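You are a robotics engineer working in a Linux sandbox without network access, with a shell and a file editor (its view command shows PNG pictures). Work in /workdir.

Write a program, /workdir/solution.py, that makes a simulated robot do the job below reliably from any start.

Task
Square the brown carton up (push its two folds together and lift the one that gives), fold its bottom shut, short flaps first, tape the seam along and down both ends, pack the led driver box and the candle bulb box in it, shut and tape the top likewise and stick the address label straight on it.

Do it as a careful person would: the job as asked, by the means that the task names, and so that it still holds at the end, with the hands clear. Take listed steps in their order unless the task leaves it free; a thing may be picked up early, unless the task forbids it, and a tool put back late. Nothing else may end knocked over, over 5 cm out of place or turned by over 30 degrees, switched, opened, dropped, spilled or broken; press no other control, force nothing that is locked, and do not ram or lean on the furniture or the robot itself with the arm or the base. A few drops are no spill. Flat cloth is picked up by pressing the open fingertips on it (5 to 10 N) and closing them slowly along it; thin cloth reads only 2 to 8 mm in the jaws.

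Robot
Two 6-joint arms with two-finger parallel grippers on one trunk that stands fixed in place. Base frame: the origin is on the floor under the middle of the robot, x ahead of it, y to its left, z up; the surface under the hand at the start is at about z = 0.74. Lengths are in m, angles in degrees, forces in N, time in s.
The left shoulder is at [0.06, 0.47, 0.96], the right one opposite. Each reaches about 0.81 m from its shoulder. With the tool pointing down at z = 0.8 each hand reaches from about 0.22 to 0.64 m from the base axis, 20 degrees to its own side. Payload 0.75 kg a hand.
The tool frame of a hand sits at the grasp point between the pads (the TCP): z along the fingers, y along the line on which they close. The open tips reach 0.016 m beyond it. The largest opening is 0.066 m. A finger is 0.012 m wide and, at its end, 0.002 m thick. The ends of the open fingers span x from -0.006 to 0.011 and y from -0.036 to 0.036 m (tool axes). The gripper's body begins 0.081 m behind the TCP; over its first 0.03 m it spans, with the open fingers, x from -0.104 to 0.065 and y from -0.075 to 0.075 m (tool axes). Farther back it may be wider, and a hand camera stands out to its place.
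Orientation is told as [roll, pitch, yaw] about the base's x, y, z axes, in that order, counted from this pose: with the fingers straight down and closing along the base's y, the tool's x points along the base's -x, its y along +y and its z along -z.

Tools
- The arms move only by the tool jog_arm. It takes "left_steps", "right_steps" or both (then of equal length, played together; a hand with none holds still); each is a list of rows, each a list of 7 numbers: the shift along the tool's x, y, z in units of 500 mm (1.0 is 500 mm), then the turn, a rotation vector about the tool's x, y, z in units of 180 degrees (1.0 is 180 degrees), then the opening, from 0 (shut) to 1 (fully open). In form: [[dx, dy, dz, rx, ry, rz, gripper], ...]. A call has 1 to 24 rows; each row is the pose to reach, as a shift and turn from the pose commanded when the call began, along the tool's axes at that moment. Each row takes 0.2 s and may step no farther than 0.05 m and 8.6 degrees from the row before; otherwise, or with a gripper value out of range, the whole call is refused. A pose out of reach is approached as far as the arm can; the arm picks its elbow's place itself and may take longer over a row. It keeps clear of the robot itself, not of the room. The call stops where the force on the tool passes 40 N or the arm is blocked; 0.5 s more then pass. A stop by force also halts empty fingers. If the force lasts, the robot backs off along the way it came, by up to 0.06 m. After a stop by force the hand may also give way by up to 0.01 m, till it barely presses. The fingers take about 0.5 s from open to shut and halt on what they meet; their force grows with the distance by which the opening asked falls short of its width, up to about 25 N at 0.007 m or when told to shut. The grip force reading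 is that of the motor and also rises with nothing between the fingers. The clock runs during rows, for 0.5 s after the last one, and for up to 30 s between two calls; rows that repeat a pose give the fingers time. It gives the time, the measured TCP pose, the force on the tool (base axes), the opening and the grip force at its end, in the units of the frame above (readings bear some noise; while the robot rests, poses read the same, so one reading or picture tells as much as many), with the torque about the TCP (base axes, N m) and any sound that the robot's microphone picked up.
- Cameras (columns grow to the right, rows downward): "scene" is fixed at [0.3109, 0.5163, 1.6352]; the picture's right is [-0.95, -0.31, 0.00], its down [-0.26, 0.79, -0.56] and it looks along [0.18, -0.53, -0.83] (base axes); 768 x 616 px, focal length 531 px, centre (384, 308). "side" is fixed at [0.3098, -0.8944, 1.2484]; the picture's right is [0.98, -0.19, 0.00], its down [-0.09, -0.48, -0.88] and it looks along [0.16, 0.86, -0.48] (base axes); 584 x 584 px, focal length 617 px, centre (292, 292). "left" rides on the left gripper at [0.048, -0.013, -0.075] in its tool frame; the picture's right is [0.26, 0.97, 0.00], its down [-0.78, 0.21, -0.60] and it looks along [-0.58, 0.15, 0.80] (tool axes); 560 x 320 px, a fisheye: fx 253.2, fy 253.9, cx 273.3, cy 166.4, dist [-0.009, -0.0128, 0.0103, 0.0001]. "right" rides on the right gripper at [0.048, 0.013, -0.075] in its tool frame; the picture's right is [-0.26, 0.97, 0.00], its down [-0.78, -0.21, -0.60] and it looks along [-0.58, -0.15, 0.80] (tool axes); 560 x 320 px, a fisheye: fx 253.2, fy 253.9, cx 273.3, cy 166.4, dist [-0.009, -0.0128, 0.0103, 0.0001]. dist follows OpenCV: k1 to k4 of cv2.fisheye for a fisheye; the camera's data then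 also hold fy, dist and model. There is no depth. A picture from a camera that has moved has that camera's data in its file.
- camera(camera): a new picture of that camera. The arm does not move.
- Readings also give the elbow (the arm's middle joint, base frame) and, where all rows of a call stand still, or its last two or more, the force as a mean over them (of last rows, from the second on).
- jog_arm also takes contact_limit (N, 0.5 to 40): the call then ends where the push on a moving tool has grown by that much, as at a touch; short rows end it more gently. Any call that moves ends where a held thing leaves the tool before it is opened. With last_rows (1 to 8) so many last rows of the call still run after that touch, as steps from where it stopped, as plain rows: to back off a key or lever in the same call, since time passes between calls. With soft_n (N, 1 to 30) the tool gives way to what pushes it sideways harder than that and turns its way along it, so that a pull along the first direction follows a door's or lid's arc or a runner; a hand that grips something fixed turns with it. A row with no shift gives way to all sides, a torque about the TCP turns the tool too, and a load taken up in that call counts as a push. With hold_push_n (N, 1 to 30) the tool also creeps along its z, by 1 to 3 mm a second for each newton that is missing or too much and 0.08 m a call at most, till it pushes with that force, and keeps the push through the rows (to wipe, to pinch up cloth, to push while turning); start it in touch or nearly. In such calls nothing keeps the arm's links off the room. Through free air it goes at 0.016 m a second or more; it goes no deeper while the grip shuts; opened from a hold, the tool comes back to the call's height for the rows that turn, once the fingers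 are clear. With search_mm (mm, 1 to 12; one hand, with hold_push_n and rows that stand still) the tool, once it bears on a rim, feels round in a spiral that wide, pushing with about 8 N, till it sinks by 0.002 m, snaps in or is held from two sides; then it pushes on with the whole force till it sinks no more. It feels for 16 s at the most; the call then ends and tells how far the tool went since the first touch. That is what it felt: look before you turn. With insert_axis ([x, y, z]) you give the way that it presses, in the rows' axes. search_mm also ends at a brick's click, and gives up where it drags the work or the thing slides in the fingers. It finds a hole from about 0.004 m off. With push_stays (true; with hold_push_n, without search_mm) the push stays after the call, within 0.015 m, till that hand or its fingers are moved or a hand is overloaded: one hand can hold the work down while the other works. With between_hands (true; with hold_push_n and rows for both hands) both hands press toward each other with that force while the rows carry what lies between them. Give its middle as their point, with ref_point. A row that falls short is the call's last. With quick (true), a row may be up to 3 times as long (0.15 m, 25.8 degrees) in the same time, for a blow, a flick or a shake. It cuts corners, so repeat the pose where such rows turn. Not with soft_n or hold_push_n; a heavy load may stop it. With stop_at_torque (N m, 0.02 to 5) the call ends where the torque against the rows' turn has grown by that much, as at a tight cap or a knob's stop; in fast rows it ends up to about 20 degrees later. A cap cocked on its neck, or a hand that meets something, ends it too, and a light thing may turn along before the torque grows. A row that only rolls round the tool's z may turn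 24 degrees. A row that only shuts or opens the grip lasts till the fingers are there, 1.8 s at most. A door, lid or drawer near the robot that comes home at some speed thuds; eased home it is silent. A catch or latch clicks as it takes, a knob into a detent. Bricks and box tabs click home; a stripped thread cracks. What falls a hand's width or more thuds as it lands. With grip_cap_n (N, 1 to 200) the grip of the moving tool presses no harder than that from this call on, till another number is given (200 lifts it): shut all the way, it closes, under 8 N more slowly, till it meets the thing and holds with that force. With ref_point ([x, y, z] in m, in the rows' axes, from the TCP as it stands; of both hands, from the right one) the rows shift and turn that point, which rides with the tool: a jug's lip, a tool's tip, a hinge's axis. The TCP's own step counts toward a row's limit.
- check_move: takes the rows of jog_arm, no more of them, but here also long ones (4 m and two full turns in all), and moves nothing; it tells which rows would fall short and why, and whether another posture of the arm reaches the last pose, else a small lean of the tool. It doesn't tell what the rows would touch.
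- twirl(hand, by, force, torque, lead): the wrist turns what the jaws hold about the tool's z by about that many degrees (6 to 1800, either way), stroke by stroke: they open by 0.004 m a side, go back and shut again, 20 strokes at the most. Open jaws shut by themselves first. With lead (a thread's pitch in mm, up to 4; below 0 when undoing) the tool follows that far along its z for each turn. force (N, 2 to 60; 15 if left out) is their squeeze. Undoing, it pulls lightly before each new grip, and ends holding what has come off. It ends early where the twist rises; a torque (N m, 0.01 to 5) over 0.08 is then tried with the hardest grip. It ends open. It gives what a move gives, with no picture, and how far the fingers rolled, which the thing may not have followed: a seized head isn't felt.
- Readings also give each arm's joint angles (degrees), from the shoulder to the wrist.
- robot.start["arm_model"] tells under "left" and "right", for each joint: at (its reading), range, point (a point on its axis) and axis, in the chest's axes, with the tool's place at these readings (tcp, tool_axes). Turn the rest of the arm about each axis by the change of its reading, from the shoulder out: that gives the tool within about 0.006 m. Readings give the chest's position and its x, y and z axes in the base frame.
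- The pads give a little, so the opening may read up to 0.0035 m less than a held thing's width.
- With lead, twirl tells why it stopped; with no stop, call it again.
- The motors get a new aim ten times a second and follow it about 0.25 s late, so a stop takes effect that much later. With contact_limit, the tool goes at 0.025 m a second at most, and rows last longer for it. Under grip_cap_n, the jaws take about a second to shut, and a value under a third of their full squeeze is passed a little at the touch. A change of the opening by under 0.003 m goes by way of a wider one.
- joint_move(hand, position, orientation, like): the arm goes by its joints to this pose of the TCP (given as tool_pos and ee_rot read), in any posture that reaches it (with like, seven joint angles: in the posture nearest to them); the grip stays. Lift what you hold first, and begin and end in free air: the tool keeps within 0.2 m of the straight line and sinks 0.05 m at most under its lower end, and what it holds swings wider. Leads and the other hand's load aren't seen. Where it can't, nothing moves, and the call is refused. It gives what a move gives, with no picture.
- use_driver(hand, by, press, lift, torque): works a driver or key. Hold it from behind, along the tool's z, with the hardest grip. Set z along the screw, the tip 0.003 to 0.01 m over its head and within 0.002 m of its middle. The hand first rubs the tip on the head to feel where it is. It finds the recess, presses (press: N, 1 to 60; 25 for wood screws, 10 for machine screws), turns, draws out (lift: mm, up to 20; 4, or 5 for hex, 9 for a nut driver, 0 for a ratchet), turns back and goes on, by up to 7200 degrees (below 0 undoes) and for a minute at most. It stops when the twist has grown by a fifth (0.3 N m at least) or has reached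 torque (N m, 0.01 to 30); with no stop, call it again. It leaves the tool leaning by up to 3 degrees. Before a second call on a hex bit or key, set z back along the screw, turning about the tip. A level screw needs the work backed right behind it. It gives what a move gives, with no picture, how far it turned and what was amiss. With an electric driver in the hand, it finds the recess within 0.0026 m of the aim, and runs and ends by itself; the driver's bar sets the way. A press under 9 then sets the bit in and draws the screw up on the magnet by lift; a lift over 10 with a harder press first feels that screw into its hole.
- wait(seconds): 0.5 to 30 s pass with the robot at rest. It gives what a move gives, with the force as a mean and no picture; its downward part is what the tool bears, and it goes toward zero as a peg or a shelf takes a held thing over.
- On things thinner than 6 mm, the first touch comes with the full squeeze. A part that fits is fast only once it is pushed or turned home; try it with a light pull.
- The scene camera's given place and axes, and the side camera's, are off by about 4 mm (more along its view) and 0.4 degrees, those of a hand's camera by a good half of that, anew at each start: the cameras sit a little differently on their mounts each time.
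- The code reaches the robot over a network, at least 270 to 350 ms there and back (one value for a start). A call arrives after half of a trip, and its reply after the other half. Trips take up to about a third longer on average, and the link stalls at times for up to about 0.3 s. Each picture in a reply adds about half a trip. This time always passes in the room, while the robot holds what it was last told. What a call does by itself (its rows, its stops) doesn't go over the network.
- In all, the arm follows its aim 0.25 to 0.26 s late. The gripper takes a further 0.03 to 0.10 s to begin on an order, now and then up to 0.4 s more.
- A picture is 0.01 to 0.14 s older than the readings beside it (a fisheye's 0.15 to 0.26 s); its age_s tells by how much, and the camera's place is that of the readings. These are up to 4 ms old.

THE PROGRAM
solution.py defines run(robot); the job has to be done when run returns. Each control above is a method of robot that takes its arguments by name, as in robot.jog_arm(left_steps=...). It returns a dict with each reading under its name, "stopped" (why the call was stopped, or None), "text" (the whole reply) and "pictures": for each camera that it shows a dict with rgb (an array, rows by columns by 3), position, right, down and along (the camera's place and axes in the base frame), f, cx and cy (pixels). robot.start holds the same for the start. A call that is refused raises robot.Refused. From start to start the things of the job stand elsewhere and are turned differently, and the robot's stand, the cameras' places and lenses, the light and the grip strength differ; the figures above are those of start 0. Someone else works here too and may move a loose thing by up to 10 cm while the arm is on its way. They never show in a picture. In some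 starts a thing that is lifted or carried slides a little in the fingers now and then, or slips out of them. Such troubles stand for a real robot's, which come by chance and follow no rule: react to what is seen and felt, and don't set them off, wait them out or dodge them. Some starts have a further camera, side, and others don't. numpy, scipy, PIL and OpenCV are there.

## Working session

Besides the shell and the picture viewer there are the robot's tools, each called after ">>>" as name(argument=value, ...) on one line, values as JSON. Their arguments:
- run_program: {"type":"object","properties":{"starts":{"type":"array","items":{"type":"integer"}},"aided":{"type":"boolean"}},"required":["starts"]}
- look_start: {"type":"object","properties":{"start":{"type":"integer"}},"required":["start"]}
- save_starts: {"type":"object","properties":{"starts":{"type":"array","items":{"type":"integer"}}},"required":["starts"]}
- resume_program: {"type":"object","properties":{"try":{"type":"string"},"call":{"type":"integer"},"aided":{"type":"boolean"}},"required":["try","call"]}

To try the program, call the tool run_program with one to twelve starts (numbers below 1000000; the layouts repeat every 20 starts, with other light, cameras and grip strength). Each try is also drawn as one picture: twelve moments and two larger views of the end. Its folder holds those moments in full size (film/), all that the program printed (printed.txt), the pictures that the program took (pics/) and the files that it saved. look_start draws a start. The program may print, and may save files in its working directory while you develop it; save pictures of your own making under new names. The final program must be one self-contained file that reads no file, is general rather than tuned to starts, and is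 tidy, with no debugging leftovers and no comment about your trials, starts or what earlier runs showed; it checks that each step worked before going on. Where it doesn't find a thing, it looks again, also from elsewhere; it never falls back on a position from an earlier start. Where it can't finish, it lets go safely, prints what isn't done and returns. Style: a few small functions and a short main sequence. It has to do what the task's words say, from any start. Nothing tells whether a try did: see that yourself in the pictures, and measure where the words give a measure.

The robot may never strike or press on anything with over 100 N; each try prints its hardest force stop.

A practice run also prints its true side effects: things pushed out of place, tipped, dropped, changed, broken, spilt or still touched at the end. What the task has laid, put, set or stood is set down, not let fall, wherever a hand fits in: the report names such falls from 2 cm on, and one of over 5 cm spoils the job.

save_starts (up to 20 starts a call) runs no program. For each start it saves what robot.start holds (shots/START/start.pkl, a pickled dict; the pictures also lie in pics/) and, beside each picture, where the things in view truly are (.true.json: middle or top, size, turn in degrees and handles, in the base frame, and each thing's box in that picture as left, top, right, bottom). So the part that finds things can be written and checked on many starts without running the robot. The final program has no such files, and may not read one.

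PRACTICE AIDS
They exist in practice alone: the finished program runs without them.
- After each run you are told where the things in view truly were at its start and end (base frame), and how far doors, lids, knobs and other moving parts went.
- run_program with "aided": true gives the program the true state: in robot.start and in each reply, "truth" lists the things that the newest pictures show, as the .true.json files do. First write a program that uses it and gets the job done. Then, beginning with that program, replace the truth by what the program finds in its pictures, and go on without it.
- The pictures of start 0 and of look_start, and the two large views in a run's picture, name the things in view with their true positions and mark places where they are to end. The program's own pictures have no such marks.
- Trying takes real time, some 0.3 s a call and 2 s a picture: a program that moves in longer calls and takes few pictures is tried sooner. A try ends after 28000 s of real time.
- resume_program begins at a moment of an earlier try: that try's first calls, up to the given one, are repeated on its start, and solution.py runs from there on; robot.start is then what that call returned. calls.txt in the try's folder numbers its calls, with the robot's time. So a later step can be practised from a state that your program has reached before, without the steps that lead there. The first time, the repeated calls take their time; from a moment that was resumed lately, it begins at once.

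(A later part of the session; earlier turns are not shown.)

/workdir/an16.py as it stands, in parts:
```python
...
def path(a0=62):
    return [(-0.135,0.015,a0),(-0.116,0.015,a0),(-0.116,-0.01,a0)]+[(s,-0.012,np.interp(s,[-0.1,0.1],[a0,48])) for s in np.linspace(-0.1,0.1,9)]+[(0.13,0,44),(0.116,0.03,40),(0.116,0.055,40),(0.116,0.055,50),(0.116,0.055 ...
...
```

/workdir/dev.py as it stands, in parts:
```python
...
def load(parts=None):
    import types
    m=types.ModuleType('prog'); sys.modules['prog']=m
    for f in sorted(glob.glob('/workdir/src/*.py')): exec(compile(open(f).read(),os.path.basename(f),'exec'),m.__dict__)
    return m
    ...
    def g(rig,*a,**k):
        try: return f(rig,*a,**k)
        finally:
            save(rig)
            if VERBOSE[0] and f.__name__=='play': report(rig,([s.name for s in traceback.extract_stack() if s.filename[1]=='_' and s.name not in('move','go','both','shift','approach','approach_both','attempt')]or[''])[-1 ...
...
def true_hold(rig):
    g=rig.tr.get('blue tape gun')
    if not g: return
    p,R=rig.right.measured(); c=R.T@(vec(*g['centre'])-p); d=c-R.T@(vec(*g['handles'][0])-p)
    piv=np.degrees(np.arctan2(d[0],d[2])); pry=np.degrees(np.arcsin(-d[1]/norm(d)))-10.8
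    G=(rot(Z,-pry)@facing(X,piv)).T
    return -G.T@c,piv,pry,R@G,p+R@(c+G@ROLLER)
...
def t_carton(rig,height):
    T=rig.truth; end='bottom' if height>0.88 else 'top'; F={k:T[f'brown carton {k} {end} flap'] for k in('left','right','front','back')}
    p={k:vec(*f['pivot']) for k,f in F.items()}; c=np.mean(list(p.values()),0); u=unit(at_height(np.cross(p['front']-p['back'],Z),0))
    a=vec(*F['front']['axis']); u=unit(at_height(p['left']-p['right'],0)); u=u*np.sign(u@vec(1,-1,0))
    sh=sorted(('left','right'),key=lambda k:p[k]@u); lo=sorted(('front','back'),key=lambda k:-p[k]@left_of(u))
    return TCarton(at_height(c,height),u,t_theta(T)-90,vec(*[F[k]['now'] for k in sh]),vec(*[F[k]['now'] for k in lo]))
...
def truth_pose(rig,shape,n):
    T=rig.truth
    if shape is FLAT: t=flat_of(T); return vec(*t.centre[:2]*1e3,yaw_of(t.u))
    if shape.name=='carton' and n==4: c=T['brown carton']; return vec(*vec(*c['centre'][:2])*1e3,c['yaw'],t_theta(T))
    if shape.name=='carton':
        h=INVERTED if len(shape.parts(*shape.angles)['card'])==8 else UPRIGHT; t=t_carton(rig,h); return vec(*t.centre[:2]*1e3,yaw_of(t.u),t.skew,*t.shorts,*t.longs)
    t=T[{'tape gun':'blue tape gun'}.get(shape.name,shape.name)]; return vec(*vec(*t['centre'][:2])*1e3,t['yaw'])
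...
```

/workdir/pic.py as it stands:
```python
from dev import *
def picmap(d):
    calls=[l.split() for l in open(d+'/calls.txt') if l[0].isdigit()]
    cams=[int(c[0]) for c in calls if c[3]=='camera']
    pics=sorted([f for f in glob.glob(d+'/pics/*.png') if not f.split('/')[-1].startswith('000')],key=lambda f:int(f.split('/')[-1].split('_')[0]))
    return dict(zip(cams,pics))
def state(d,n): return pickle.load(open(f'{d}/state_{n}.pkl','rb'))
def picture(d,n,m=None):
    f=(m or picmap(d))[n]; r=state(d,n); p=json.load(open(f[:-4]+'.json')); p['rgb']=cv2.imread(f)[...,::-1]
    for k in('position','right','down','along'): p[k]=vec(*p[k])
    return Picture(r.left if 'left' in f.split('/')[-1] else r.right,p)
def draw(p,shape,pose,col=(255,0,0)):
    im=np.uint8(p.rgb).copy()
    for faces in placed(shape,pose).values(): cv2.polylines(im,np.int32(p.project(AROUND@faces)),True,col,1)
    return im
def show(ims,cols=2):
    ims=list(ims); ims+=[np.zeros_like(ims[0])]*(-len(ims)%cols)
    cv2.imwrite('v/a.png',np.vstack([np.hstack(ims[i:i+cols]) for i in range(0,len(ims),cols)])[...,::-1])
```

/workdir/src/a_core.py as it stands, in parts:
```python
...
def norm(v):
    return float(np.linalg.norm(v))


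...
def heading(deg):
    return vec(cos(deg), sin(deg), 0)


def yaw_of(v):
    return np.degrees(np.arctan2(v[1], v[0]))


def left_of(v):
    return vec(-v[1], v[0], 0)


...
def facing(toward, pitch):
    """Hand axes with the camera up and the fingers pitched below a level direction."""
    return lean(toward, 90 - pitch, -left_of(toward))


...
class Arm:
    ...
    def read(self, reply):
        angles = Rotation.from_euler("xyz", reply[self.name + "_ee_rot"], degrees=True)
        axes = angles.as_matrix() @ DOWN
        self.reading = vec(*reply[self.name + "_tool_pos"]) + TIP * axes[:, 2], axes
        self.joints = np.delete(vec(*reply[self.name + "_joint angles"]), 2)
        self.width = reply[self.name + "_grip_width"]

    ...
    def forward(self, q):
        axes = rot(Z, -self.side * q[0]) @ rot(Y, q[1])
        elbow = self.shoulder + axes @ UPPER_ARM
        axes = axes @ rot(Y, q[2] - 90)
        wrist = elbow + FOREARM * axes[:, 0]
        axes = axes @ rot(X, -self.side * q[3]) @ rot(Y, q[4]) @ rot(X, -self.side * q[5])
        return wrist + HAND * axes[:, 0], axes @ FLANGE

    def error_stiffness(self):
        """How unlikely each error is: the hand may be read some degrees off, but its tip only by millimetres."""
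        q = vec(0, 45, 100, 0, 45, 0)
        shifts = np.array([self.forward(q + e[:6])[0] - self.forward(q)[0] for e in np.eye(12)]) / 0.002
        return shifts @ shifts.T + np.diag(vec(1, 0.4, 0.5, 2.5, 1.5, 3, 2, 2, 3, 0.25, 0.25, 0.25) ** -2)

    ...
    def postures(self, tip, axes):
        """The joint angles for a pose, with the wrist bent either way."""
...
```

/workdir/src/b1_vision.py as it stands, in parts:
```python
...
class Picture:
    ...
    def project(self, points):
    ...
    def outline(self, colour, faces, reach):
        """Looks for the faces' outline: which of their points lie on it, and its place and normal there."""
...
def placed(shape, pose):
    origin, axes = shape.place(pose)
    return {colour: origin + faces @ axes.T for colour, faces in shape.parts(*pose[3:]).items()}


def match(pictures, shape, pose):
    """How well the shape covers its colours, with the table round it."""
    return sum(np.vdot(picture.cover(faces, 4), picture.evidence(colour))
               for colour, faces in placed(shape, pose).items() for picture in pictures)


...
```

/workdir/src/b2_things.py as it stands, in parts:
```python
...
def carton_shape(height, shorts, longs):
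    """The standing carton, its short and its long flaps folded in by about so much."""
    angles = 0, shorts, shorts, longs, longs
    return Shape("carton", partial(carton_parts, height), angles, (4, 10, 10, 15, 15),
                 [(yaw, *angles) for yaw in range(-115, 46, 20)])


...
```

```bash
cd /workdir && sed -n 62,135p runs/088_start24/log.txt | sed 's/ c\[.*piv/ piv/' | cut -c1-170; cat > t.py <<'E'
from pic import *
d='runs/088_start24'; m=picmap(d)
ims=[]
for n in (360,361,461,462,559,560):
    ims.append(cv2.imread(m[n])[...,::-1] if n in m else np.zeros((320,560,3),np.uint8))
show(ims)
E
python3 t.py
```

```text
[304] hold [-41 -17 -14] 38 R[443 -41 1123] e[-1 3 -4] w21.8 piv38 pry-1.1 al69 roller[467 -75 942] tip[-41 -22 -16]
  >> 306 heard: rip
  >> 308 heard: rip
  >> 309 heard: rip
  >> 312 heard: rip
  >> 314 heard: rip
  >> 315 heard: rip
[319] hold [-45 -17 -12] 38 R[340 16 1094] e[-3 3 -1] w22.1 piv38 pry2.7 al55 roller[402 -40 926] tip[-45 -21 -16]
  >> 320 heard: rip
  >> 321 heard: rip
  >> 322 heard: rip
  >> 329 heard: rip
  >> 331 heard: rip
  >> 336 heard: rip
  >> 337 heard: rip
  >> 342 heard: snap
[353] see carton fit 0.71 true [361, -22, -28, -3, 103, 103, 91, 91] err [-1, 8, -5] ang [-1, 90, 90, 90, 87]
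[356] see carton fit 0.60 true [361, -22, -28, -3, 103, 103, 91, 91] err [2, 6, -4] ang [1, 90, 90, 94, 90]
[361] see carton fit 0.92 true [361, -22, -28, -3, 103, 103, 91, 91] err [0, 12, -1] ang [-2, 90, 90, 95, 87]
    tints [34 34 35 35 35 36 36 35 35 45] [0 0 0 0] [26 25 24 25]
tape the bottom: some of the tape is missing
[377] see carton fit 0.65 true [361, -22, -28, -3, 103, 103, 91, 91] err [0, 5, -4] ang [1, 95, 95, 67, 76]
[380] see carton fit 0.65 true [361, -22, -28, -3, 103, 103, 91, 91] err [2, 4, -3] ang [0, 95, 95, 58, 43]
[385] see carton fit 0.89 true [361, -22, -28, -3, 103, 103, 91, 91] err [0, 12, -1] ang [-1, 95, 95, 55, 51]
[393] see tape g fit 0.95 true [611, -336, 6] err [-3, 2, 0]
[396] confirm fit 0.83 true [611, -336, 6] err [1, 0, 0]
[402] hold [-41 -17 -19] 40 R[471 -377 1027] e[0 2 -1] w21.8 piv40 pry-0.8 al91 roller[648 -394 974] tip[-41 -16 -18]
[405] hold [-41 -17 -17] 39 R[450 -36 1120] e[0 2 -6] w21.8 piv39 pry-1.4 al70 roller[474 -70 939] tip[-41 -22 -18]
  >> 407 heard: rip
  >> 409 heard: rip
  >> 410 heard: rip
  >> 413 heard: rip
  >> 415 heard: rip
[420] hold [-45 -17 -15] 38 R[343 21 1092] e[-4 3 -3] w22.5 piv39 pry4.0 al53 roller[411 -40 925] tip[-46 -21 -18]
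  >> 421 heard: rip, rip
  >> 422 heard: rip
  >> 423 heard: rip
  >> 430 heard: rip
  >> 431 heard: rip
  >> 435 heard: rip
  >> 438 heard: rip
  >> 440 heard: snap
[454] see carton fit 0.67 true [362, -21, -28, -3, 103, 103, 91, 91] err [0, 7, -5] ang [0, 90, 90, 90, 88]
[457] see carton fit 0.61 true [362, -21, -28, -3, 103, 103, 91, 91] err [2, 6, -4] ang [0, 90, 90, 90, 90]
[462] see carton fit 0.92 true [362, -21, -28, -3, 103, 103, 91, 91] err [0, 11, -1] ang [-2, 90, 90, 91, 88]
    tints [34 34 35 34 35 35 36 35 35 46] [0 1 1 0] [27 25 25 24]
tape the bottom: some of the tape is missing
[478] see carton fit 0.63 true [362, -21, -28, -3, 103, 103, 91, 91] err [0, 6, -4] ang [1, 95, 95, 65, 77]
[481] see carton fit 0.64 true [362, -21, -28, -3, 103, 103, 91, 91] err [2, 5, -3] ang [0, 95, 95, 59, 44]
[486] see carton fit 0.90 true [362, -21, -28, -3, 103, 103, 91, 91] err [0, 11, -1] ang [-1, 95, 95, 56, 51]
[494] see tape g fit 0.94 true [614, -337, 6] err [-3, 2, 0]
[498] confirm fit 0.82 true [614, -337, 6] err [1, 0, 1]
[504] hold [-41 -17 -20] 41 R[474 -378 1027] e[0 2 -1] w21.8 piv41 pry-0.9 al91 roller[654 -394 979] tip[-41 -16 -20]
[507] hold [-41 -17 -19] 42 R[451 -34 1122] e[1 2 -5] w21.8 piv42 pry-1.3 al69 roller[471 -75 941] tip[-41 -21 -22]
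  >> 509 heard: rip
  >> 510 heard: rip
  >> 512 heard: rip
  >> 515 heard: rip
  >> 517 heard: rip
[522] hold [-42 -17 -21] 42 R[344 23 1091] e[-5 5 -5] w22.7 piv42 pry3.3 al54 roller[406 -40 925] tip[-43 -22 -23]
  >> 523 heard: rip, rip
  >> 524 heard: rip
  >> 525 heard: rip
  >> 529 heard: rip
  >> 530 heard: rip
  >> 535 heard: snap
[552] see carton fit 0.72 true [362, -22, -28, -3, 103, 103, 91, 91] err [-1, 8, -5] ang [0, 90, 90, 90, 86]
[555] see carton fit 0.66 true [362, -22, -28, -3, 103, 103, 91, 91] err [2, 6, -4] ang [0, 90, 90, 90, 93]
[560] see carton fit 0.91 true [362, -22, -28, -3, 103, 103, 91, 91] err [0, 11, -1] ang [-2, 90, 90, 91, 88]
    tints [34 34 35 35 35 35 36 35 35 46] [26 4 0 0] [23 23 21 21]
tape the bottom: some of the tape is missing
[576] see carton fit 0.58 true [362, -22, -28, -3, 103, 103, 91, 91] err [0, 6, -4] ang [1, 95, 95, 67, 77]
[579] see carton fit 0.65 true [362, -22, -28, -3, 103, 103, 91, 91] err [2, 5, -3] ang [1, 95, 95, 58, 43]
[584] see carton fit 0.90 true [362, -22, -28, -3, 103, 103, 91, 91] err [0, 12, -1] ang [-1, 95, 95, 59, 51]
```

View /workdir/v/a.png

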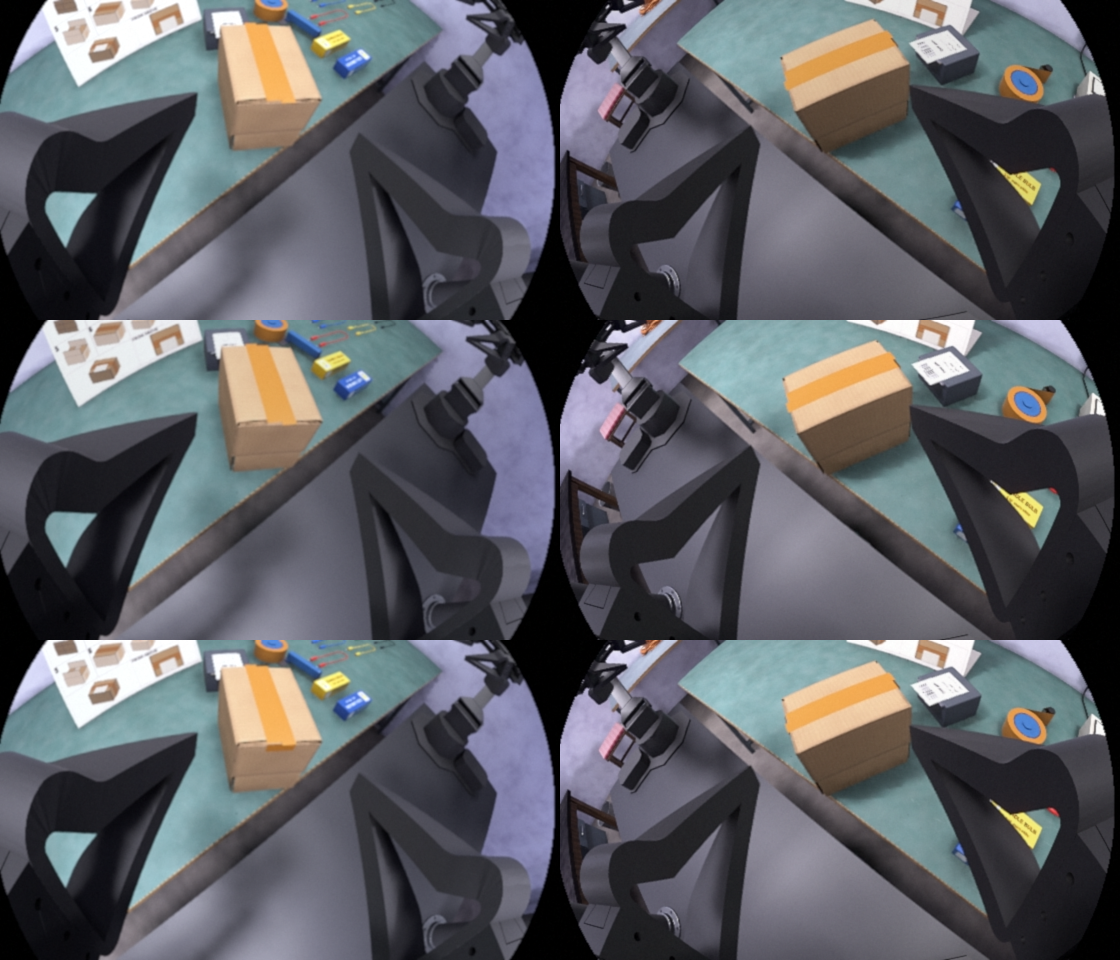

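```bash
cd /workdir && sed -n 1,62p runs/088_start24/log.txt | sed 's/ c\[.*piv/ piv/' | cut -c1-150; for d in runs/088_start*; do echo "$d $(grep 'calibrate fit' $d/log.txt | sed 's/.*fit//; s/true.*err//' | tr '\n' ' ') | $(grep 'see carton' $d/log.txt | grep ang | awk '{print $5}' | sort | head -4 | tr '\n' ' ')"; done; cat ro.py
```

```text
[0] == 0 look over the table  t=0
  anchor 2 left
  anchor 3 right
[5] see carton fit 0.93 true [519, 215, -23] err [-27, -25, 2]
[33] see carton fit 0.62 true [519, 215, -23] err [-24, 4, 5]
[33] calibrate fit 0.88 true [519, 215, -23] err [-1, 3, 0]
[41] see led dr fit 0.90 true [339, -249, 137] err [4, 1, 0]
[41] see candle fit 0.86 true [468, -105, -86] err [3, 2, 0]
[41] see tape g fit 0.79 true [613, -334, 5] err [4, 0, 1]
[41] see addres fit 0.55 true [588, -107, -117] err [6, 4, 2]
[41] == 1 make room at the led driver box  t=109
[43] see led dr fit 0.99 true [339, -249, 137] err [2, 0, 0]
[45] see candle fit 0.93 true [468, -105, -86] err [4, 2, 0]
[50] confirm fit 0.93 true [339, -249, 137] err [-1, -2, 0]
[62] see led dr fit 0.89 true [323, -383, 89] err [1, -4, 0]
[62] == 2 make room at the candle bulb box  t=169
[64] see candle fit 0.93 true [468, -105, -86] err [4, 2, 0]
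[66] see led dr fit 0.93 true [323, -383, 89] err [1, -3, 0]
[70] confirm fit 0.86 true [468, -105, -86] err [-4, -2, 0]
[82] see candle fit 0.91 true [418, -383, -90] err [2, -3, -1]
[82] == 3 bring the carton between the hands  t=224
[84] see carton fit 0.83 true [519, 215, -23] err [0, -2, 0]
[91] see carton fit 0.88 true [441, 261, -26] err [-2, -1, 0]
[99] see carton fit 0.85 true [434, 275, -102] err [-2, -8, 1]
[106] see carton fit 0.90 true [428, 277, -93] err [-2, -4, 0]
[113] see carton fit 0.84 true [377, 48, -95] err [-1, -3, 0]
[115] see carton fit 1.00 true [377, 48, -95] err [-4, 8, 1]
[115] == 4 look at it closely  t=315
[143] see carton fit 0.96 true [377, 48, -95] err [2, 8, 1]
[143] calibrate fit 0.98 true [377, 48, -95] err [0, 7, 1]
[143] == 5 square it up and stand it bottom up  t=402
[146] see carton fit 0.64 true [384, 119, -95, 2] err [-8, 12, 0] ang [4]
[149] see carton fit 0.57 true [384, 119, -95, 2] err [-8, 14, 0] ang [3]
[154] see carton fit 0.87 true [384, 119, -95, 2] err [0, 13, 1] ang [4]
[159] see carton fit 0.65 true [377, 48, -95] err [-3, 7, 1]
[173] see carton fit 0.62 true [389, 127, -95, 32] err [-7, 10, 0] ang [33]
[176] see carton fit 0.60 true [389, 127, -95, 32] err [-9, 15, 1] ang [31]
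[181] see carton fit 0.90 true [389, 127, -95, 32] err [0, 14, 1] ang [33]
[198] see carton fit 0.59 true [395, 135, -94, 81] err [-5, 8, -1] ang [81]
[204] see carton fit 0.54 true [395, 135, -94, 81] err [-2, 1, 1] ang [85]
[209] see carton fit 0.99 true [395, 135, -94, 81] err [0, 9, 0] ang [81]
    gap 10
[222] see carton fit 0.82 true [362, 17, -91, 0, 0, 0, 0, 0] err [-1, 8, 2] ang [-2, 1, 2, 2, -2]
[225] see carton fit 0.78 true [362, 17, -91, 0, 0, 0, 0, 0] err [-2, 6, -3] ang [-1, 2, 4, -1, -4]
[225] == 6 fold the short bottom flaps  t=629
[228] see carton fit 0.78 true [362, 17, -91, 0, 0, 0, 0, 0] err [-5, 7, 1] ang [-2, 2, 3, 5, -4]
[242] see carton fit 0.68 true [354, -25, -27, -3, 103, 103, 0, 1] err [-2, 7, -5] ang [-1, 100, 101, -3, -3]
[245] see carton fit 0.63 true [354, -25, -27, -3, 103, 103, 0, 1] err [-5, 4, -2] ang [-3, 100, 100, 6, -6]
[250] see carton fit 0.89 true [354, -25, -27, -3, 103, 103, 0, 1] err [0, 12, -1] ang [-1, 100, 100, 6, 0]
[250] == 7 fold the long bottom flaps  t=693
[255] see carton fit 0.68 true [354, -25, -27, -3, 103, 103, 0, 1] err [-1, 7, -4] ang [-1, 104, 100, 0, 1]
[258] see carton fit 0.66 true [354, -25, -27, -3, 103, 103, 0, 1] err [1, 6, -3] ang [0, 97, 100, 2, -2]
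[263] see carton fit 0.91 true [354, -25, -27, -3, 103, 103, 0, 1] err [0, 11, 0] ang [-1, 100, 100, 5, 1]
[273] see carton fit 0.70 true [362, -21, -28, -3, 103, 103, 46, 47] err [0, 8, -5] ang [-1, 95, 95, 50, 50]
[276] see carton fit 0.75 true [362, -21, -28, -3, 103, 103, 46, 47] err [-4, 10, -1] ang [4, 95, 95, 50, 44]
[276] == 8 tape the bottom  t=770
[279] see carton fit 0.72 true [362, -21, -28, -3, 103, 103, 46, 47] err [0, 7, -5] ang [0, 95, 95, 50, 49]
[282] see carton fit 0.74 true [362, -21, -28, -3, 103, 103, 46, 47] err [-4, 9, -1] ang [4, 95, 95, 50, 44]
[292] see tape g fit 0.93 true [613, -334, 5] err [-3, 2, 0]
[295] confirm fit 0.81 true [613, -334, 5] err [1, 0, 1]
[301] hold [-42 -17 -13] 38 R[474 -375 1027] e[1 2 -1] w21.8 piv37 pry-0.5 al90 roller[647 -392 962] tip[-41 -16 -14]
[304] hold [-41 -17 -14] 38 R[443 -41 1123] e[-1 3 -4] w21.8 piv38 pry-1.1 al69 roller[467 -75 942] tip[-41 -22 -16]
runs/088_start22  0.93  [-1, -1, 1]  0.98  [0, 0, 1]  | 0.88 0.90 0.90 0.90 
runs/088_start24  0.88  [-1, 3, 0]  0.98  [0, 7, 1]  | 0.54 0.57 0.58 0.59 
runs/088_start25  0.94  [-4, 0, 0]  0.95  [-3, 2, 0]  | 0.73 0.75 0.83 0.84 
runs/088_start26  0.91  [-1, -1, 0]  0.99  [-1, 0, 0]  | 0.90 0.91 0.91 0.91 
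runs/088_start28  0.97  [2, -1, 1]  0.97  [3, -1, 0]  | 0.81 0.82 0.83 0.84 
runs/088_start29  0.95  [0, -4, -1]  0.94  [1, -3, 0]  | 0.34 0.43 0.45 0.47 
runs/088_start30  0.94  [-1, -1, 1]  0.97  [-1, -2, 1]  | 0.78 0.83 0.83 0.83 
runs/088_start31  0.97  [1, 3, 0]  0.99  [1, 2, 0]  | 0.82 0.87 0.89 0.89 
runs/088_start32  0.98  [-3, -2, 0]  0.96  [-3, -2, 0]  | 0.37 0.40 0.41 0.43 
runs/088_start33  0.93  [0, 1, 0]  0.98  [1, 1, 0]  | 0.85 0.86 0.87 0.88 
runs/088_start34  0.97  [-5, 2, 1]  0.96  [-1, 0, 1]  | 0.84 0.85 0.89 0.90 
runs/088_start38  0.89  [0, 1, 0]  0.97  [0, 0, 0]  | 0.87 0.88 0.90 0.92 
from dev import *
d=glob.glob(f'runs/{sys.argv[1]}*')[0]; C={int(l.split()[0]):l.split()[3] for l in open(d+'/calls.txt') if l[0].isdigit()}; last=''
for n in range(int(sys.argv[2]),int(sys.argv[3])+1):
    f=f'{d}/state_{n}.pkl'
    if not os.path.exists(f) or C.get(n)=='camera': continue
    r=pickle.load(open(f,'rb')); a=r.right; t=true_hold(r); p,R=a.measured()
    if not t or not r.hold: continue
    tip,piv,pry,G,ro=t; h=r.hold; tp,ax=a.aim()[:2]
    want=tp+ax@facing(X,h.pivot).T@rot(Z,h.pry)@(ROLLER-h.tip); c=t_carton(r,INVERTED if r.truth['brown carton']['centre'][2]>0.83 else UPRIGHT)
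    e=c.centre+0.1037*c.u+0.0037*Z; w=-c.u; rl=lambda p:vec((p-e)@w,(p-e)@left_of(w),(p-e)[2])
    snd=' '.join(l[6:] for l in r.last['text'].split('\n') if l.startswith('heard'))
    print(n,f"ro{mm(rl(ro))} aim{mm(rl(want))} piv{piv:.0f}/{h.pivot:.0f} pry{pry:.1f}/{h.pry:.1f} al{-np.degrees(np.arctan2(G[2,0],G[2,1])):.0f} w{a.width*1e3:.1f} g{r.last['right_gripper_force']:.0f} c{mm(c.centre[:2])}{yaw_of(c.u):.0f} L{mm(c.longs/1e3)}{snd}")
```

```bash
cd /workdir && python3 ro.py 088_start24 305 343; echo; python3 ro.py 088_start24 423 441; echo; sed -n 100,117p runs/088_start25/log.txt | sed 's/ c\[.*piv/ piv/' | cut -c1-150
```

```text
305 ro[-12 -6 -40] aim[-14 -10 -41] piv38/38 pry-1.5/0.0 al78 w21.8 g25 c[360 -24]-28 L[91 91]
306 ro[-11 0 -47] aim[-5 -10 -41] piv38/38 pry3.9/2.0 al75 w22.5 g25 c[360 -24]-28 L[91 91] rip
307 ro[-11 1 -46] aim[-5 -10 -42] piv39/38 pry4.8/3.0 al75 w22.9 g25 c[360 -24]-28 L[91 91]
308 ro[-12 -3 -26] aim[-5 -10 -26] piv39/38 pry5.1/4.0 al75 w22.9 g25 c[360 -24]-28 L[91 91] rip
309 ro[-10 -4 -3] aim[-5 -10 -6] piv39/38 pry4.8/4.0 al75 w22.9 g25 c[360 -24]-28 L[91 91] rip
310 ro[-8 -5 5] aim[-6 -10 8] piv39/38 pry2.3/2.0 al74 w22.2 g25 c[360 -24]-28 L[91 91]
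311 ro[17 -9 16] aim[18 -10 22] piv38/38 pry-0.7/0.0 al61 w21.7 g24 c[360 -24]-28 L[91 91]
312 ro[19 -6 11] aim[18 -10 14] piv38/38 pry-0.9/1.5 al60 w21.7 g24 c[360 -24]-28 L[91 91] rip
313 ro[21 -7 10] aim[22 -10 12] piv38/38 pry1.2/1.5 al57 w21.8 g25 c[360 -24]-28 L[91 91]
314 ro[58 -7 11] aim[58 -10 12] piv38/38 pry2.6/3.0 al55 w22.1 g25 c[360 -24]-28 L[91 91] rip
315 ro[58 -4 11] aim[54 -8 15] piv38/38 pry2.9/4.5 al55 w22.1 g25 c[361 -23]-28 L[91 91] rip
317 ro[58 -4 11] aim[53 -8 15] piv38/38 pry3.0/4.5 al55 w22.1 g25 c[361 -22]-28 L[91 91]
318 ro[59 -5 10] aim[53 -8 15] piv38/38 pry2.7/4.5 al55 w22.1 g26 c[361 -22]-28 L[91 91]
320 ro[114 -1 10] aim[108 -9 12] piv38/38 pry2.6/4.5 al53 w22.1 g25 c[361 -22]-28 L[91 91] rip
321 ro[168 -3 10] aim[157 -9 12] piv38/38 pry2.8/6.5 al51 w22.2 g25 c[361 -22]-28 L[91 91] rip
322 ro[201 -4 10] aim[190 -9 12] piv38/38 pry3.8/7.0 al48 w22.4 g25 c[361 -22]-28 L[91 91] rip
323 ro[218 0 2] aim[201 -9 14] piv38/38 pry-0.3/3.8 al47 w21.7 g25 c[361 -22]-28 L[91 91]
324 ro[235 -2 18] aim[235 -10 16] piv38/38 pry-0.4/0.0 al33 w21.7 g24 c[361 -22]-28 L[91 91]
325 ro[234 -3 -6] aim[237 -10 -12] piv38/38 pry-0.8/-2.6 al25 w21.7 g25 c[361 -22]-28 L[91 91]
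326 ro[190 0 10] aim[227 -10 -12] piv38/38 pry-1.5/-5.2 al20 w21.8 g25 c[361 -22]-28 L[91 91]
327 ro[189 1 15] aim[227 -10 -10] piv38/38 pry-1.6/-8.0 al19 w21.8 g25 c[361 -22]-28 L[91 91]
328 ro[185 -2 9] aim[227 -10 -27] piv38/38 pry-0.8/-8.0 al16 w21.8 g25 c[361 -22]-28 L[91 91]
329 ro[182 0 11] aim[227 -10 -44] piv39/38 pry2.6/-8.0 al12 w22.0 g25 c[361 -22]-28 L[91 91] rip
330 ro[175 -2 9] aim[227 -10 -42] piv38/38 pry3.4/-8.0 al25 w22.4 g25 c[361 -22]-28 L[91 91]
331 ro[174 -4 10] aim[228 -10 -42] piv38/38 pry3.7/-8.0 al28 w22.4 g25 c[361 -22]-28 L[91 91] rip
332 ro[171 -4 10] aim[228 -10 -42] piv38/38 pry3.6/-8.0 al33 w22.4 g25 c[361 -22]-28 L[91 91]
333 ro[166 -6 10] aim[228 -10 -42] piv38/38 pry3.9/-8.0 al36 w22.4 g25 c[361 -22]-28 L[91 91]
334 ro[163 -7 9] aim[228 -10 -42] piv38/38 pry4.0/-8.0 al40 w22.5 g25 c[361 -22]-28 L[91 91]
335 ro[157 -7 11] aim[228 -10 -42] piv39/38 pry5.0/-8.0 al42 w22.6 g25 c[361 -22]-28 L[91 91]
336 ro[154 -6 10] aim[228 -10 -42] piv39/38 pry5.3/-8.0 al46 w22.9 g25 c[361 -22]-28 L[91 91] rip
337 ro[225 1 53] aim[245 -10 40] piv39/38 pry-1.2/-8.0 al48 w21.8 g24 c[361 -22]-28 L[91 91] rip
338 ro[228 -14 73] aim[249 -22 62] piv39/38 pry-1.6/-8.0 al49 w21.8 g25 c[361 -22]-28 L[91 91]
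339 ro[215 72 74] aim[238 63 62] piv39/38 pry-1.3/-8.0 al49 w21.7 g24 c[361 -22]-28 L[91 91]
340 ro[213 73 72] aim[237 64 62] piv38/38 pry-1.2/-8.0 al49 w21.8 g25 c[361 -22]-28 L[91 91]
341 ro[213 75 72] aim[237 64 62] piv39/38 pry-1.5/-8.0 al49 w21.8 g24 c[361 -22]-28 L[91 91]
343 ro[-326 195 42] aim[-334 216 50] piv37/38 pry-1.0/-8.0 al91 w21.8 g25 c[361 -22]-28 L[91 91]

423 ro[196 -3 10] aim[189 -11 13] piv40/38 pry4.6/7.0 al48 w22.6 g25 c[362 -22]-28 L[91 91] rip
424 ro[213 -2 7] aim[199 -11 14] piv40/38 pry-0.3/3.8 al47 w21.5 g24 c[362 -22]-28 L[91 91]
425 ro[233 -5 16] aim[233 -12 16] piv39/38 pry-0.9/0.0 al34 w21.7 g25 c[362 -22]-28 L[91 91]
426 ro[229 -4 -4] aim[235 -12 -12] piv40/38 pry-0.5/-2.6 al25 w21.7 g25 c[362 -22]-28 L[91 91]
427 ro[188 -4 10] aim[226 -12 -12] piv39/38 pry-1.3/-5.2 al21 w21.8 g25 c[362 -22]-28 L[91 91]
428 ro[186 0 16] aim[226 -12 -10] piv40/38 pry-1.5/-8.0 al19 w21.8 g25 c[362 -22]-28 L[91 91]
429 ro[182 0 10] aim[226 -12 -27] piv40/38 pry-0.8/-8.0 al16 w21.8 g25 c[362 -22]-28 L[91 91]
430 ro[182 -1 9] aim[226 -12 -44] piv40/38 pry1.4/-8.0 al13 w21.8 g25 c[362 -22]-28 L[91 91] rip
431 ro[174 -4 10] aim[226 -12 -42] piv40/38 pry3.2/-8.0 al25 w22.4 g25 c[362 -22]-28 L[91 91] rip
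432 ro[170 -5 10] aim[225 -12 -42] piv39/38 pry3.7/-8.0 al29 w22.4 g25 c[362 -21]-28 L[91 91]
433 ro[164 -6 10] aim[225 -12 -42] piv40/38 pry4.2/-8.0 al32 w22.4 g25 c[362 -21]-28 L[91 91]
434 ro[161 -6 10] aim[225 -12 -42] piv40/38 pry4.5/-8.0 al35 w22.5 g25 c[362 -21]-28 L[91 91]
435 ro[157 -6 11] aim[225 -12 -42] piv40/38 pry5.4/-8.0 al38 w22.7 g25 c[362 -21]-28 L[91 91] rip
436 ro[153 -8 10] aim[225 -12 -42] piv40/38 pry4.8/-8.0 al42 w22.7 g26 c[362 -21]-28 L[91 91]
437 ro[149 -6 10] aim[225 -12 -42] piv41/38 pry5.5/-8.0 al45 w22.7 g25 c[362 -21]-28 L[91 91]
438 ro[221 -5 50] aim[243 -12 40] piv40/38 pry-0.9/-8.0 al47 w21.7 g25 c[362 -21]-28 L[91 91] rip
439 ro[223 -16 73] aim[246 -23 62] piv40/38 pry-0.8/-8.0 al49 w21.7 g25 c[362 -21]-28 L[91 91]
440 ro[212 70 71] aim[235 61 62] piv40/38 pry-1.0/-8.0 al49 w21.7 g24 c[362 -21]-28 L[91 91] snap
441 ro[210 70 71] aim[235 61 62] piv40/38 pry-0.7/-8.0 al48 w21.7 g25 c[362 -21]-28 L[91 91]

[469] hold [-43 -17 -14] 37 R[443 -39 1057] e[-1 2 -1] w21.8 piv39 pry-0.8 al69 roller[475 -65 873] tip[-44 -20 -13]
  >> 471 heard: rip
  >> 472 heard: rip
  >> 474 heard: rip
  >> 477 heard: rip
  >> 479 heard: rip, rip
[484] hold [-44 -17 -15] 39 R[326 1 1028] e[-7 2 0] w21.8 piv40 pry0.7 al56 roller[394 -48 857] tip[-47 -22 -15]
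  >> 485 heard: rip, rip
  >> 486 heard: rip
  >> 487 heard: rip
  >> 494 heard: rip
  >> 497 heard: rip
  >> 501 heard: rip
  >> 502 heard: rip
  >> 503 heard: snap
[518] see carton fit 0.92 true [355, -28, -20, -3, 93, 90, 90, 90] err [-1, 3, 0] ang [4, 90, 90, 90, 90]
    tints [33 33 34 34 35 35 34 35 35 45] [5 0 0 0] [23 23 21 23]
tape the top: some of the tape is missing
```

```bash
cd /workdir && cat > an40.py <<'E'
from dev import *
import re
def track(d,a,b):
    C={int(l.split()[0]):l.split()[3] for l in open(d+'/calls.txt') if l[0].isdigit()}; out=[]
    for n in range(a,b+1):
        f=f'{d}/state_{n}.pkl'
        if not os.path.exists(f) or C.get(n)=='camera': continue
        r=pickle.load(open(f,'rb')); A=r.right; t=true_hold(r)
        if not t or not r.hold: continue
        tip,piv,pry,G,ro=t; h=r.hold; tp,ax=A.aim()[:2]
        want=tp+ax@facing(X,h.pivot).T@rot(Z,h.pry)@(ROLLER-h.tip); c=t_carton(r,INVERTED if r.truth['brown carton']['centre'][2]>0.83 else UPRIGHT)
        e=c.centre+0.1037*c.u+0.0037*Z; w=-c.u; rl=lambda p:vec((p-e)@w,(p-e)@left_of(w),(p-e)[2])
        snd=' '.join(l[6:] for l in r.last['text'].split('\n') if l.startswith('heard'))
        out.append((n,rl(ro),rl(want),pry,h.pry,snd,r.last['right_gripper_force']))
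    return out
if __name__=='__main__':
  for d in sorted(glob.glob(f'runs/{sys.argv[1]}_start*')):
    L=open(d+'/log.txt').read().split('\n')
    for i,l in enumerate(L):
        m=re.match(r'\[(\d+)\] hold .*al(\d+)',l)
        if m and int(m[2])<62:
            n=int(m[1]); T=track(d,n+3,n+10)
            print(d[-2:],n,'g%.0f'%T[0][6],' '.join('%d,%d(%.0f/%.0f)'%(*(1000*t[1][::2]),t[3],t[4]) for t in T))
E
python3 an40.py 088
```

```text
22 248 g32 186,10(2/3) 198,10(2/2) 228,14(-0/0) 228,-11(-0/-1) 220,-15(-2/-2) 220,-14(-2/-2) 220,-28(-3/-3) 219,-45(-3/-3)
22 454 g33 192,9(2/4) 201,9(1/2) 230,17(0/0) 228,-8(-0/-1) 221,-11(-2/-3) 221,-10(-3/-3) 219,-23(-2/-3) 221,-43(-4/-3)
24 319 g25 201,10(4/7) 218,2(-0/4) 234,17(-0/0) 233,-5(-1/-3) 190,9(-1/-5) 188,15(-2/-8) 185,9(-1/-8) 181,10(3/-8)
24 420 g25 195,9(5/7) 212,6(-0/4) 233,16(-1/0) 229,-3(-1/-3) 188,10(-1/-5) 185,16(-1/-8) 182,10(-1/-8) 181,8(1/-8)
24 522 g25 192,9(5/6) 207,10(1/4) 233,15(-0/0) 229,-7(-1/-3) 220,-5(-4/-5) 216,1(-4/-5) 216,1(-3/-7) 216,1(-0/-7)
24 620 g25 194,9(5/8) 212,6(0/4) 233,15(-1/0) 229,-6(-1/-3) 187,9(-1/-6) 184,16(-1/-8) 182,9(-1/-8) 178,10(2/-8)
25 278 g24 187,9(3/4) 197,10(1/2) 228,16(-1/0) 225,-7(-1/-2) 219,-14(-4/-4) 219,-15(-5/-2) 219,-32(-7/-3) 220,-46(-7/-5)
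25 484 g24 193,9(3/6) 202,9(1/3) 231,15(-2/0) 226,-4(-1/-2) 216,1(-3/-5) 202,8(-3/-5) 182,7(-2/-8) 179,8(1/-8)
25 571 g24 191,8(1/4) 200,9(0/2) 232,15(-1/0) 229,-6(-1/-1) 220,-5(-3/-3) 220,-5(-3/-2) 219,-28(-5/-3) 221,-47(-8/-5)
26 273 g33 188,10(3/4) 197,10(1/2) 229,13(-0/0) 226,-9(0/-1) 221,-14(-4/-3) 220,-13(-4/-2) 220,-29(-5/-3) 219,-44(-5/-4)
26 506 g33 189,9(2/4) 199,9(1/2) 229,15(-0/0) 226,-8(-0/-1) 220,-13(-3/-3) 221,-14(-3/-2) 221,-26(-3/-2) 219,-47(-4/-3)
28 233 g25 190,10(6/6) 201,9(3/3) 234,11(-1/0) 231,-13(-1/-2) 220,-16(-4/-4) 220,-16(-6/-5) 220,-25(-6/-7) 221,-43(-7/-7)
28 450 g25 191,10(5/6) 203,9(2/3) 235,11(-1/0) 232,-10(-1/-2) 221,-15(-4/-4) 220,-13(-7/-6) 221,-24(-7/-8) 221,-42(-7/-7)
29 344 g33 192,10(2/4) 201,10(1/2) 232,15(-1/0) 230,-10(-1/-1) 220,-14(-4/-2) 220,-13(-4/-3) 220,-26(-4/-3) 220,-42(-4/-4)
29 614 g33 193,9(2/4) 209,6(-0/2) 231,15(-1/0) 227,-18(-3/-1) 219,-20(-5/-3) 220,-19(-5/-2) 220,-35(-5/-2) 220,-51(-5/-3)
30 284 g34 192,9(3/4) 201,9(2/2) 231,14(1/0) 232,-13(0/-1) 220,-15(-2/-2) 221,-16(-4/-3) 220,-26(-4/-4) 219,-42(-3/-4)
30 493 g32 193,8(2/4) 204,8(1/2) 232,13(0/0) 230,-12(1/-1) 220,-14(-2/-2) 220,-16(-3/-3) 220,-26(-4/-4) 220,-43(-4/-4)
31 253 g33 191,10(2/4) 201,10(1/2) 228,17(0/0) 228,-7(-0/-1) 220,-8(-2/-3) 220,-8(-2/-2) 219,-25(-3/-3) 221,-41(-4/-4)
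31 459 g32 196,9(1/4) 202,9(1/2) 231,18(0/0) 228,-6(-0/-1) 220,-8(-2/-3) 220,-8(-2/-2) 219,-21(-2/-3) 219,-37(-2/-3)
32 373 g29 187,9(4/5) 197,10(3/3) 232,9(-1/0) 228,-12(-1/-2) 220,-16(-4/-4) 221,-17(-5/-4) 220,-31(-6/-4) 221,-50(-8/-6)
32 578 g29 190,9(4/5) 202,9(2/2) 232,9(-1/0) 231,-12(-0/-2) 220,-17(-4/-4) 219,-15(-6/-5) 220,-29(-7/-6) 220,-44(-7/-8)
33 260 g25 187,10(5/6) 197,10(2/3) 228,10(-2/0) 223,-12(-2/-2) 219,-22(-7/-5) 220,-22(-8/-5) 220,-34(-7/-5) 220,-52(-7/-5)
33 464 g25 189,9(4/6) 202,8(0/3) 228,15(-0/0) 224,-5(-1/-2) 220,-4(-4/-4) 221,-18(-7/-3) 220,-28(-7/-5) 220,-43(-6/-6)
34 311 g25 184,10(5/6) 196,9(2/3) 228,13(-0/0) 224,-9(-0/-2) 220,-22(-7/-4) 219,-19(-6/-4) 219,-33(-7/-5) 219,-50(-7/-5)
38 261 g33 189,10(2/4) 199,10(1/2) 232,13(-1/0) 227,-11(-1/-1) 220,-14(-2/-2) 220,-16(-3/-1) 219,-30(-4/-2) 220,-47(-5/-3)
38 477 g33 191,8(1/4) 201,9(1/2) 230,15(-0/0) 227,-11(-1/-1) 220,-12(-3/-2) 220,-13(-3/-1) 220,-28(-3/-2) 221,-48(-4/-2)
```

```bash
cd /workdir && cat > an41.py <<'E'
from pic import *
import re
def bundle(groups,arms,fix=False,reaches=(6,4,3,3),prior=None):
    """groups: (pictures,shape,pose)"""
    sizes=[len(g[2]) for g in groups]; cuts=np.cumsum([0]+sizes)
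    def misses(values):
        for arm,e in zip(arms,values[cuts[-1]:].reshape(-1,12)): arm.errors=e
        out=[]
        for k,(pics,shape,_) in enumerate(groups):
            parts=placed(shape,values[cuts[k]:cuts[k+1]])
            out+=[np.sum((p.project((AROUND@parts[c]).reshape(-1,3)[i])-f)*nrm,axis=1) for p,c,i,f,nrm in outl[k]]
        return np.concatenate(out)
    values=np.concatenate([g[2] for g in groups]+[a.errors for a in arms])
    expected=np.concatenate([g[2] for g in groups]+[np.zeros(12*len(arms))])
    S=block_diag(*[np.diag((vec(30,30,15,*g[1].spread)*(0.003 if fix else 1))**-2) for g in groups],*[a.error_stiffness() for a in arms])
    for reach in reaches:
        misses.__closure__
        for arm,e in zip(arms,values[cuts[-1]:].reshape(-1,12)): arm.errors=e
        outl=[[(p,c,*p.outline(c,f,reach)) for c,f in placed(g[1],values[cuts[k]:cuts[k+1]]).items() for p in g[0]] for k,g in enumerate(groups)]
        miss=misses(values); seen=~np.isnan(miss)
        J=np.array([(misses(values+0.01*e)-miss)[seen]/0.01 for e in np.eye(len(values))]).T
        step=np.zeros(len(values))
        for _ in range(8):
            w=0.15/(1+((miss[seen]+J@step)/(0.3*reach))**2)
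            step=np.linalg.solve(J.T*w@J+S,S@(expected-values)-J.T*w@miss[seen])
        values=values+step
    miss=misses(values); seen=~np.isnan(miss)
    return [values[cuts[k]:cuts[k+1]] for k in range(len(groups))],np.mean(np.abs(miss)<2),np.sqrt(np.mean(np.minimum(miss[seen]**2,4)))
def load_run(d):
    L=open(d+'/log.txt').read(); m=picmap(d)
    marks={int(s):int(n) for n,s in re.findall(r'\[(\d+)\] == (\d+)',L)}
    cal=[int(n) for n in re.findall(r'\[(\d+)\] calibrate fit',L)]
    rig=state(d,marks[5]+1); arms={'left':rig.left,'right':rig.right}
    def pic(n):
        p=picture(d,n,m); p.arm=arms[p.arm.name]; return p
    sets=[]
    for c in (cal[0],cal[-1]):
        ns=[n for n in m if n<=c][-8:]; r=state(d,ns[-1])
        sets.append(([pic(n) for n in ns],FLAT,truth_pose(r,FLAT,3)))
    later=[]
    for n,rest_ in re.findall(r'\[(\d+)\] see carton fit (.*ang.*)',L):
        n=int(n); r=state(d,n); ang=eval(rest_.split('ang')[1])
        if len(ang)==5 and len(later)<10:
            h=INVERTED if r.truth['brown carton']['centre'][2]>0.83 else UPRIGHT
            t=t_carton(r,h); pose=vec(*t.centre[:2]*1e3,yaw_of(t.u),t.skew,*t.shorts,*t.longs)
            if h==INVERTED and (not later or norm(later[-1][2]-pose)>3): later.append(([pic(k) for k in [k for k in m if k<=n][-2:]],carton_shape(h,t.shorts.mean(),t.longs.mean()),pose))
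    return rig,sets,later
POSES=[('left',vec(.31,0,.92),facing(heading(-36),55)),('right',vec(.45,-.06,1.1),facing(heading(-25),95)),('right',vec(.2,.06,1.0),facing(heading(-25),55)),('right',vec(.5,-.3,.76),facing(X,62)),('left',vec(.38,.12,.8),facing(-Y,35)),('right',vec(.38,-.1,.8),facing(Y,35))]
def tips(rig,E):
    out=[]
    for name,p,R in POSES:
        a=getattr(rig,name); q=a.postures(p,R)[0]; out.append(a.forward(q+E[name][:6])[0])
    return np.array(out)
if __name__=='__main__':
  for d in sorted(glob.glob(f'runs/{sys.argv[1]}*')):
    rig,sets,later=load_run(d); arms=rig.arms; E=lambda:{a.name:a.errors.copy() for a in arms}
    used=E()
    _,f0,r0=bundle(sets+later,arms,True,(12,8,6,4,3,3)); ref=E()
    print(d,'ref fit %.2f rms %.2f'%(f0,r0)); 
    if len(sys.argv)>2: print('  ref',ref['left'].round(1),ref['right'].round(1)); print('  used',used['left'].round(1),used['right'].round(1))
    print('  used',*map(mm,tips(rig,used)-tips(rig,ref)))
    for a in arms: a.errors=used[a.name]
    ps,f,r=bundle(sets,arms,False,(10,6,4,3,3)); print('  both',*map(mm,tips(rig,E())-tips(rig,ref)),'%.2f %.2f'%(f,r),[(p-s[2]).round().astype(int).tolist() for p,s in zip(ps,sets)])
    ps,f,r=bundle(sets+later[:1],arms,False,(10,6,4,3,3)); print('  +inv',*map(mm,tips(rig,E())-tips(rig,ref)),'%.2f %.2f'%(f,r),[(p-s[2])[:3].round().astype(int).tolist() for p,s in zip(ps,sets+later)])
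E
time python3 an41.py 088_start24 v
```

```text
runs/088_start24 ref fit 0.93 rms 0.88
  ref [ 2.6  0.1 -0.  -5.7 -1.9  0.3 -2.1 -1.3  3.   0.3 -0.1  0. ] [-1.1  0.1 -0.3  2.1  2.3  3.9 -1.2  0.4 -0.6 -0.1 -0.2  0. ]
  used [ 2.2  0.   0.3 -5.5 -1.6  0.3 -2.3  0.5  0.2  0.1 -0.2 -0. ] [-1.   0.3 -0.7  2.3  2.   3.4 -1.2  0.   3.5 -0.1 -0.   0. ]Traceback (most recent call last):
  File "/workdir/an41.py", line 61, in <module>
    print('  used',*map(mm,tips(rig,used)-tips(rig,ref)))
                           ~~~~^^^^^^^^^^
  File "/workdir/an41.py", line 52, in tips
    a=getattr(rig,name); q=a.postures(p,R)[0]; out.append(a.forward(q+E[name][:6])[0])
                           ~~~~~~~~~~^^^^^
  File "a_core.py", line 170, in postures
prog.Trouble: the right hand cannot reach there

real	0m2.934s
user	0m2.716s
sys	0m0.179s
```

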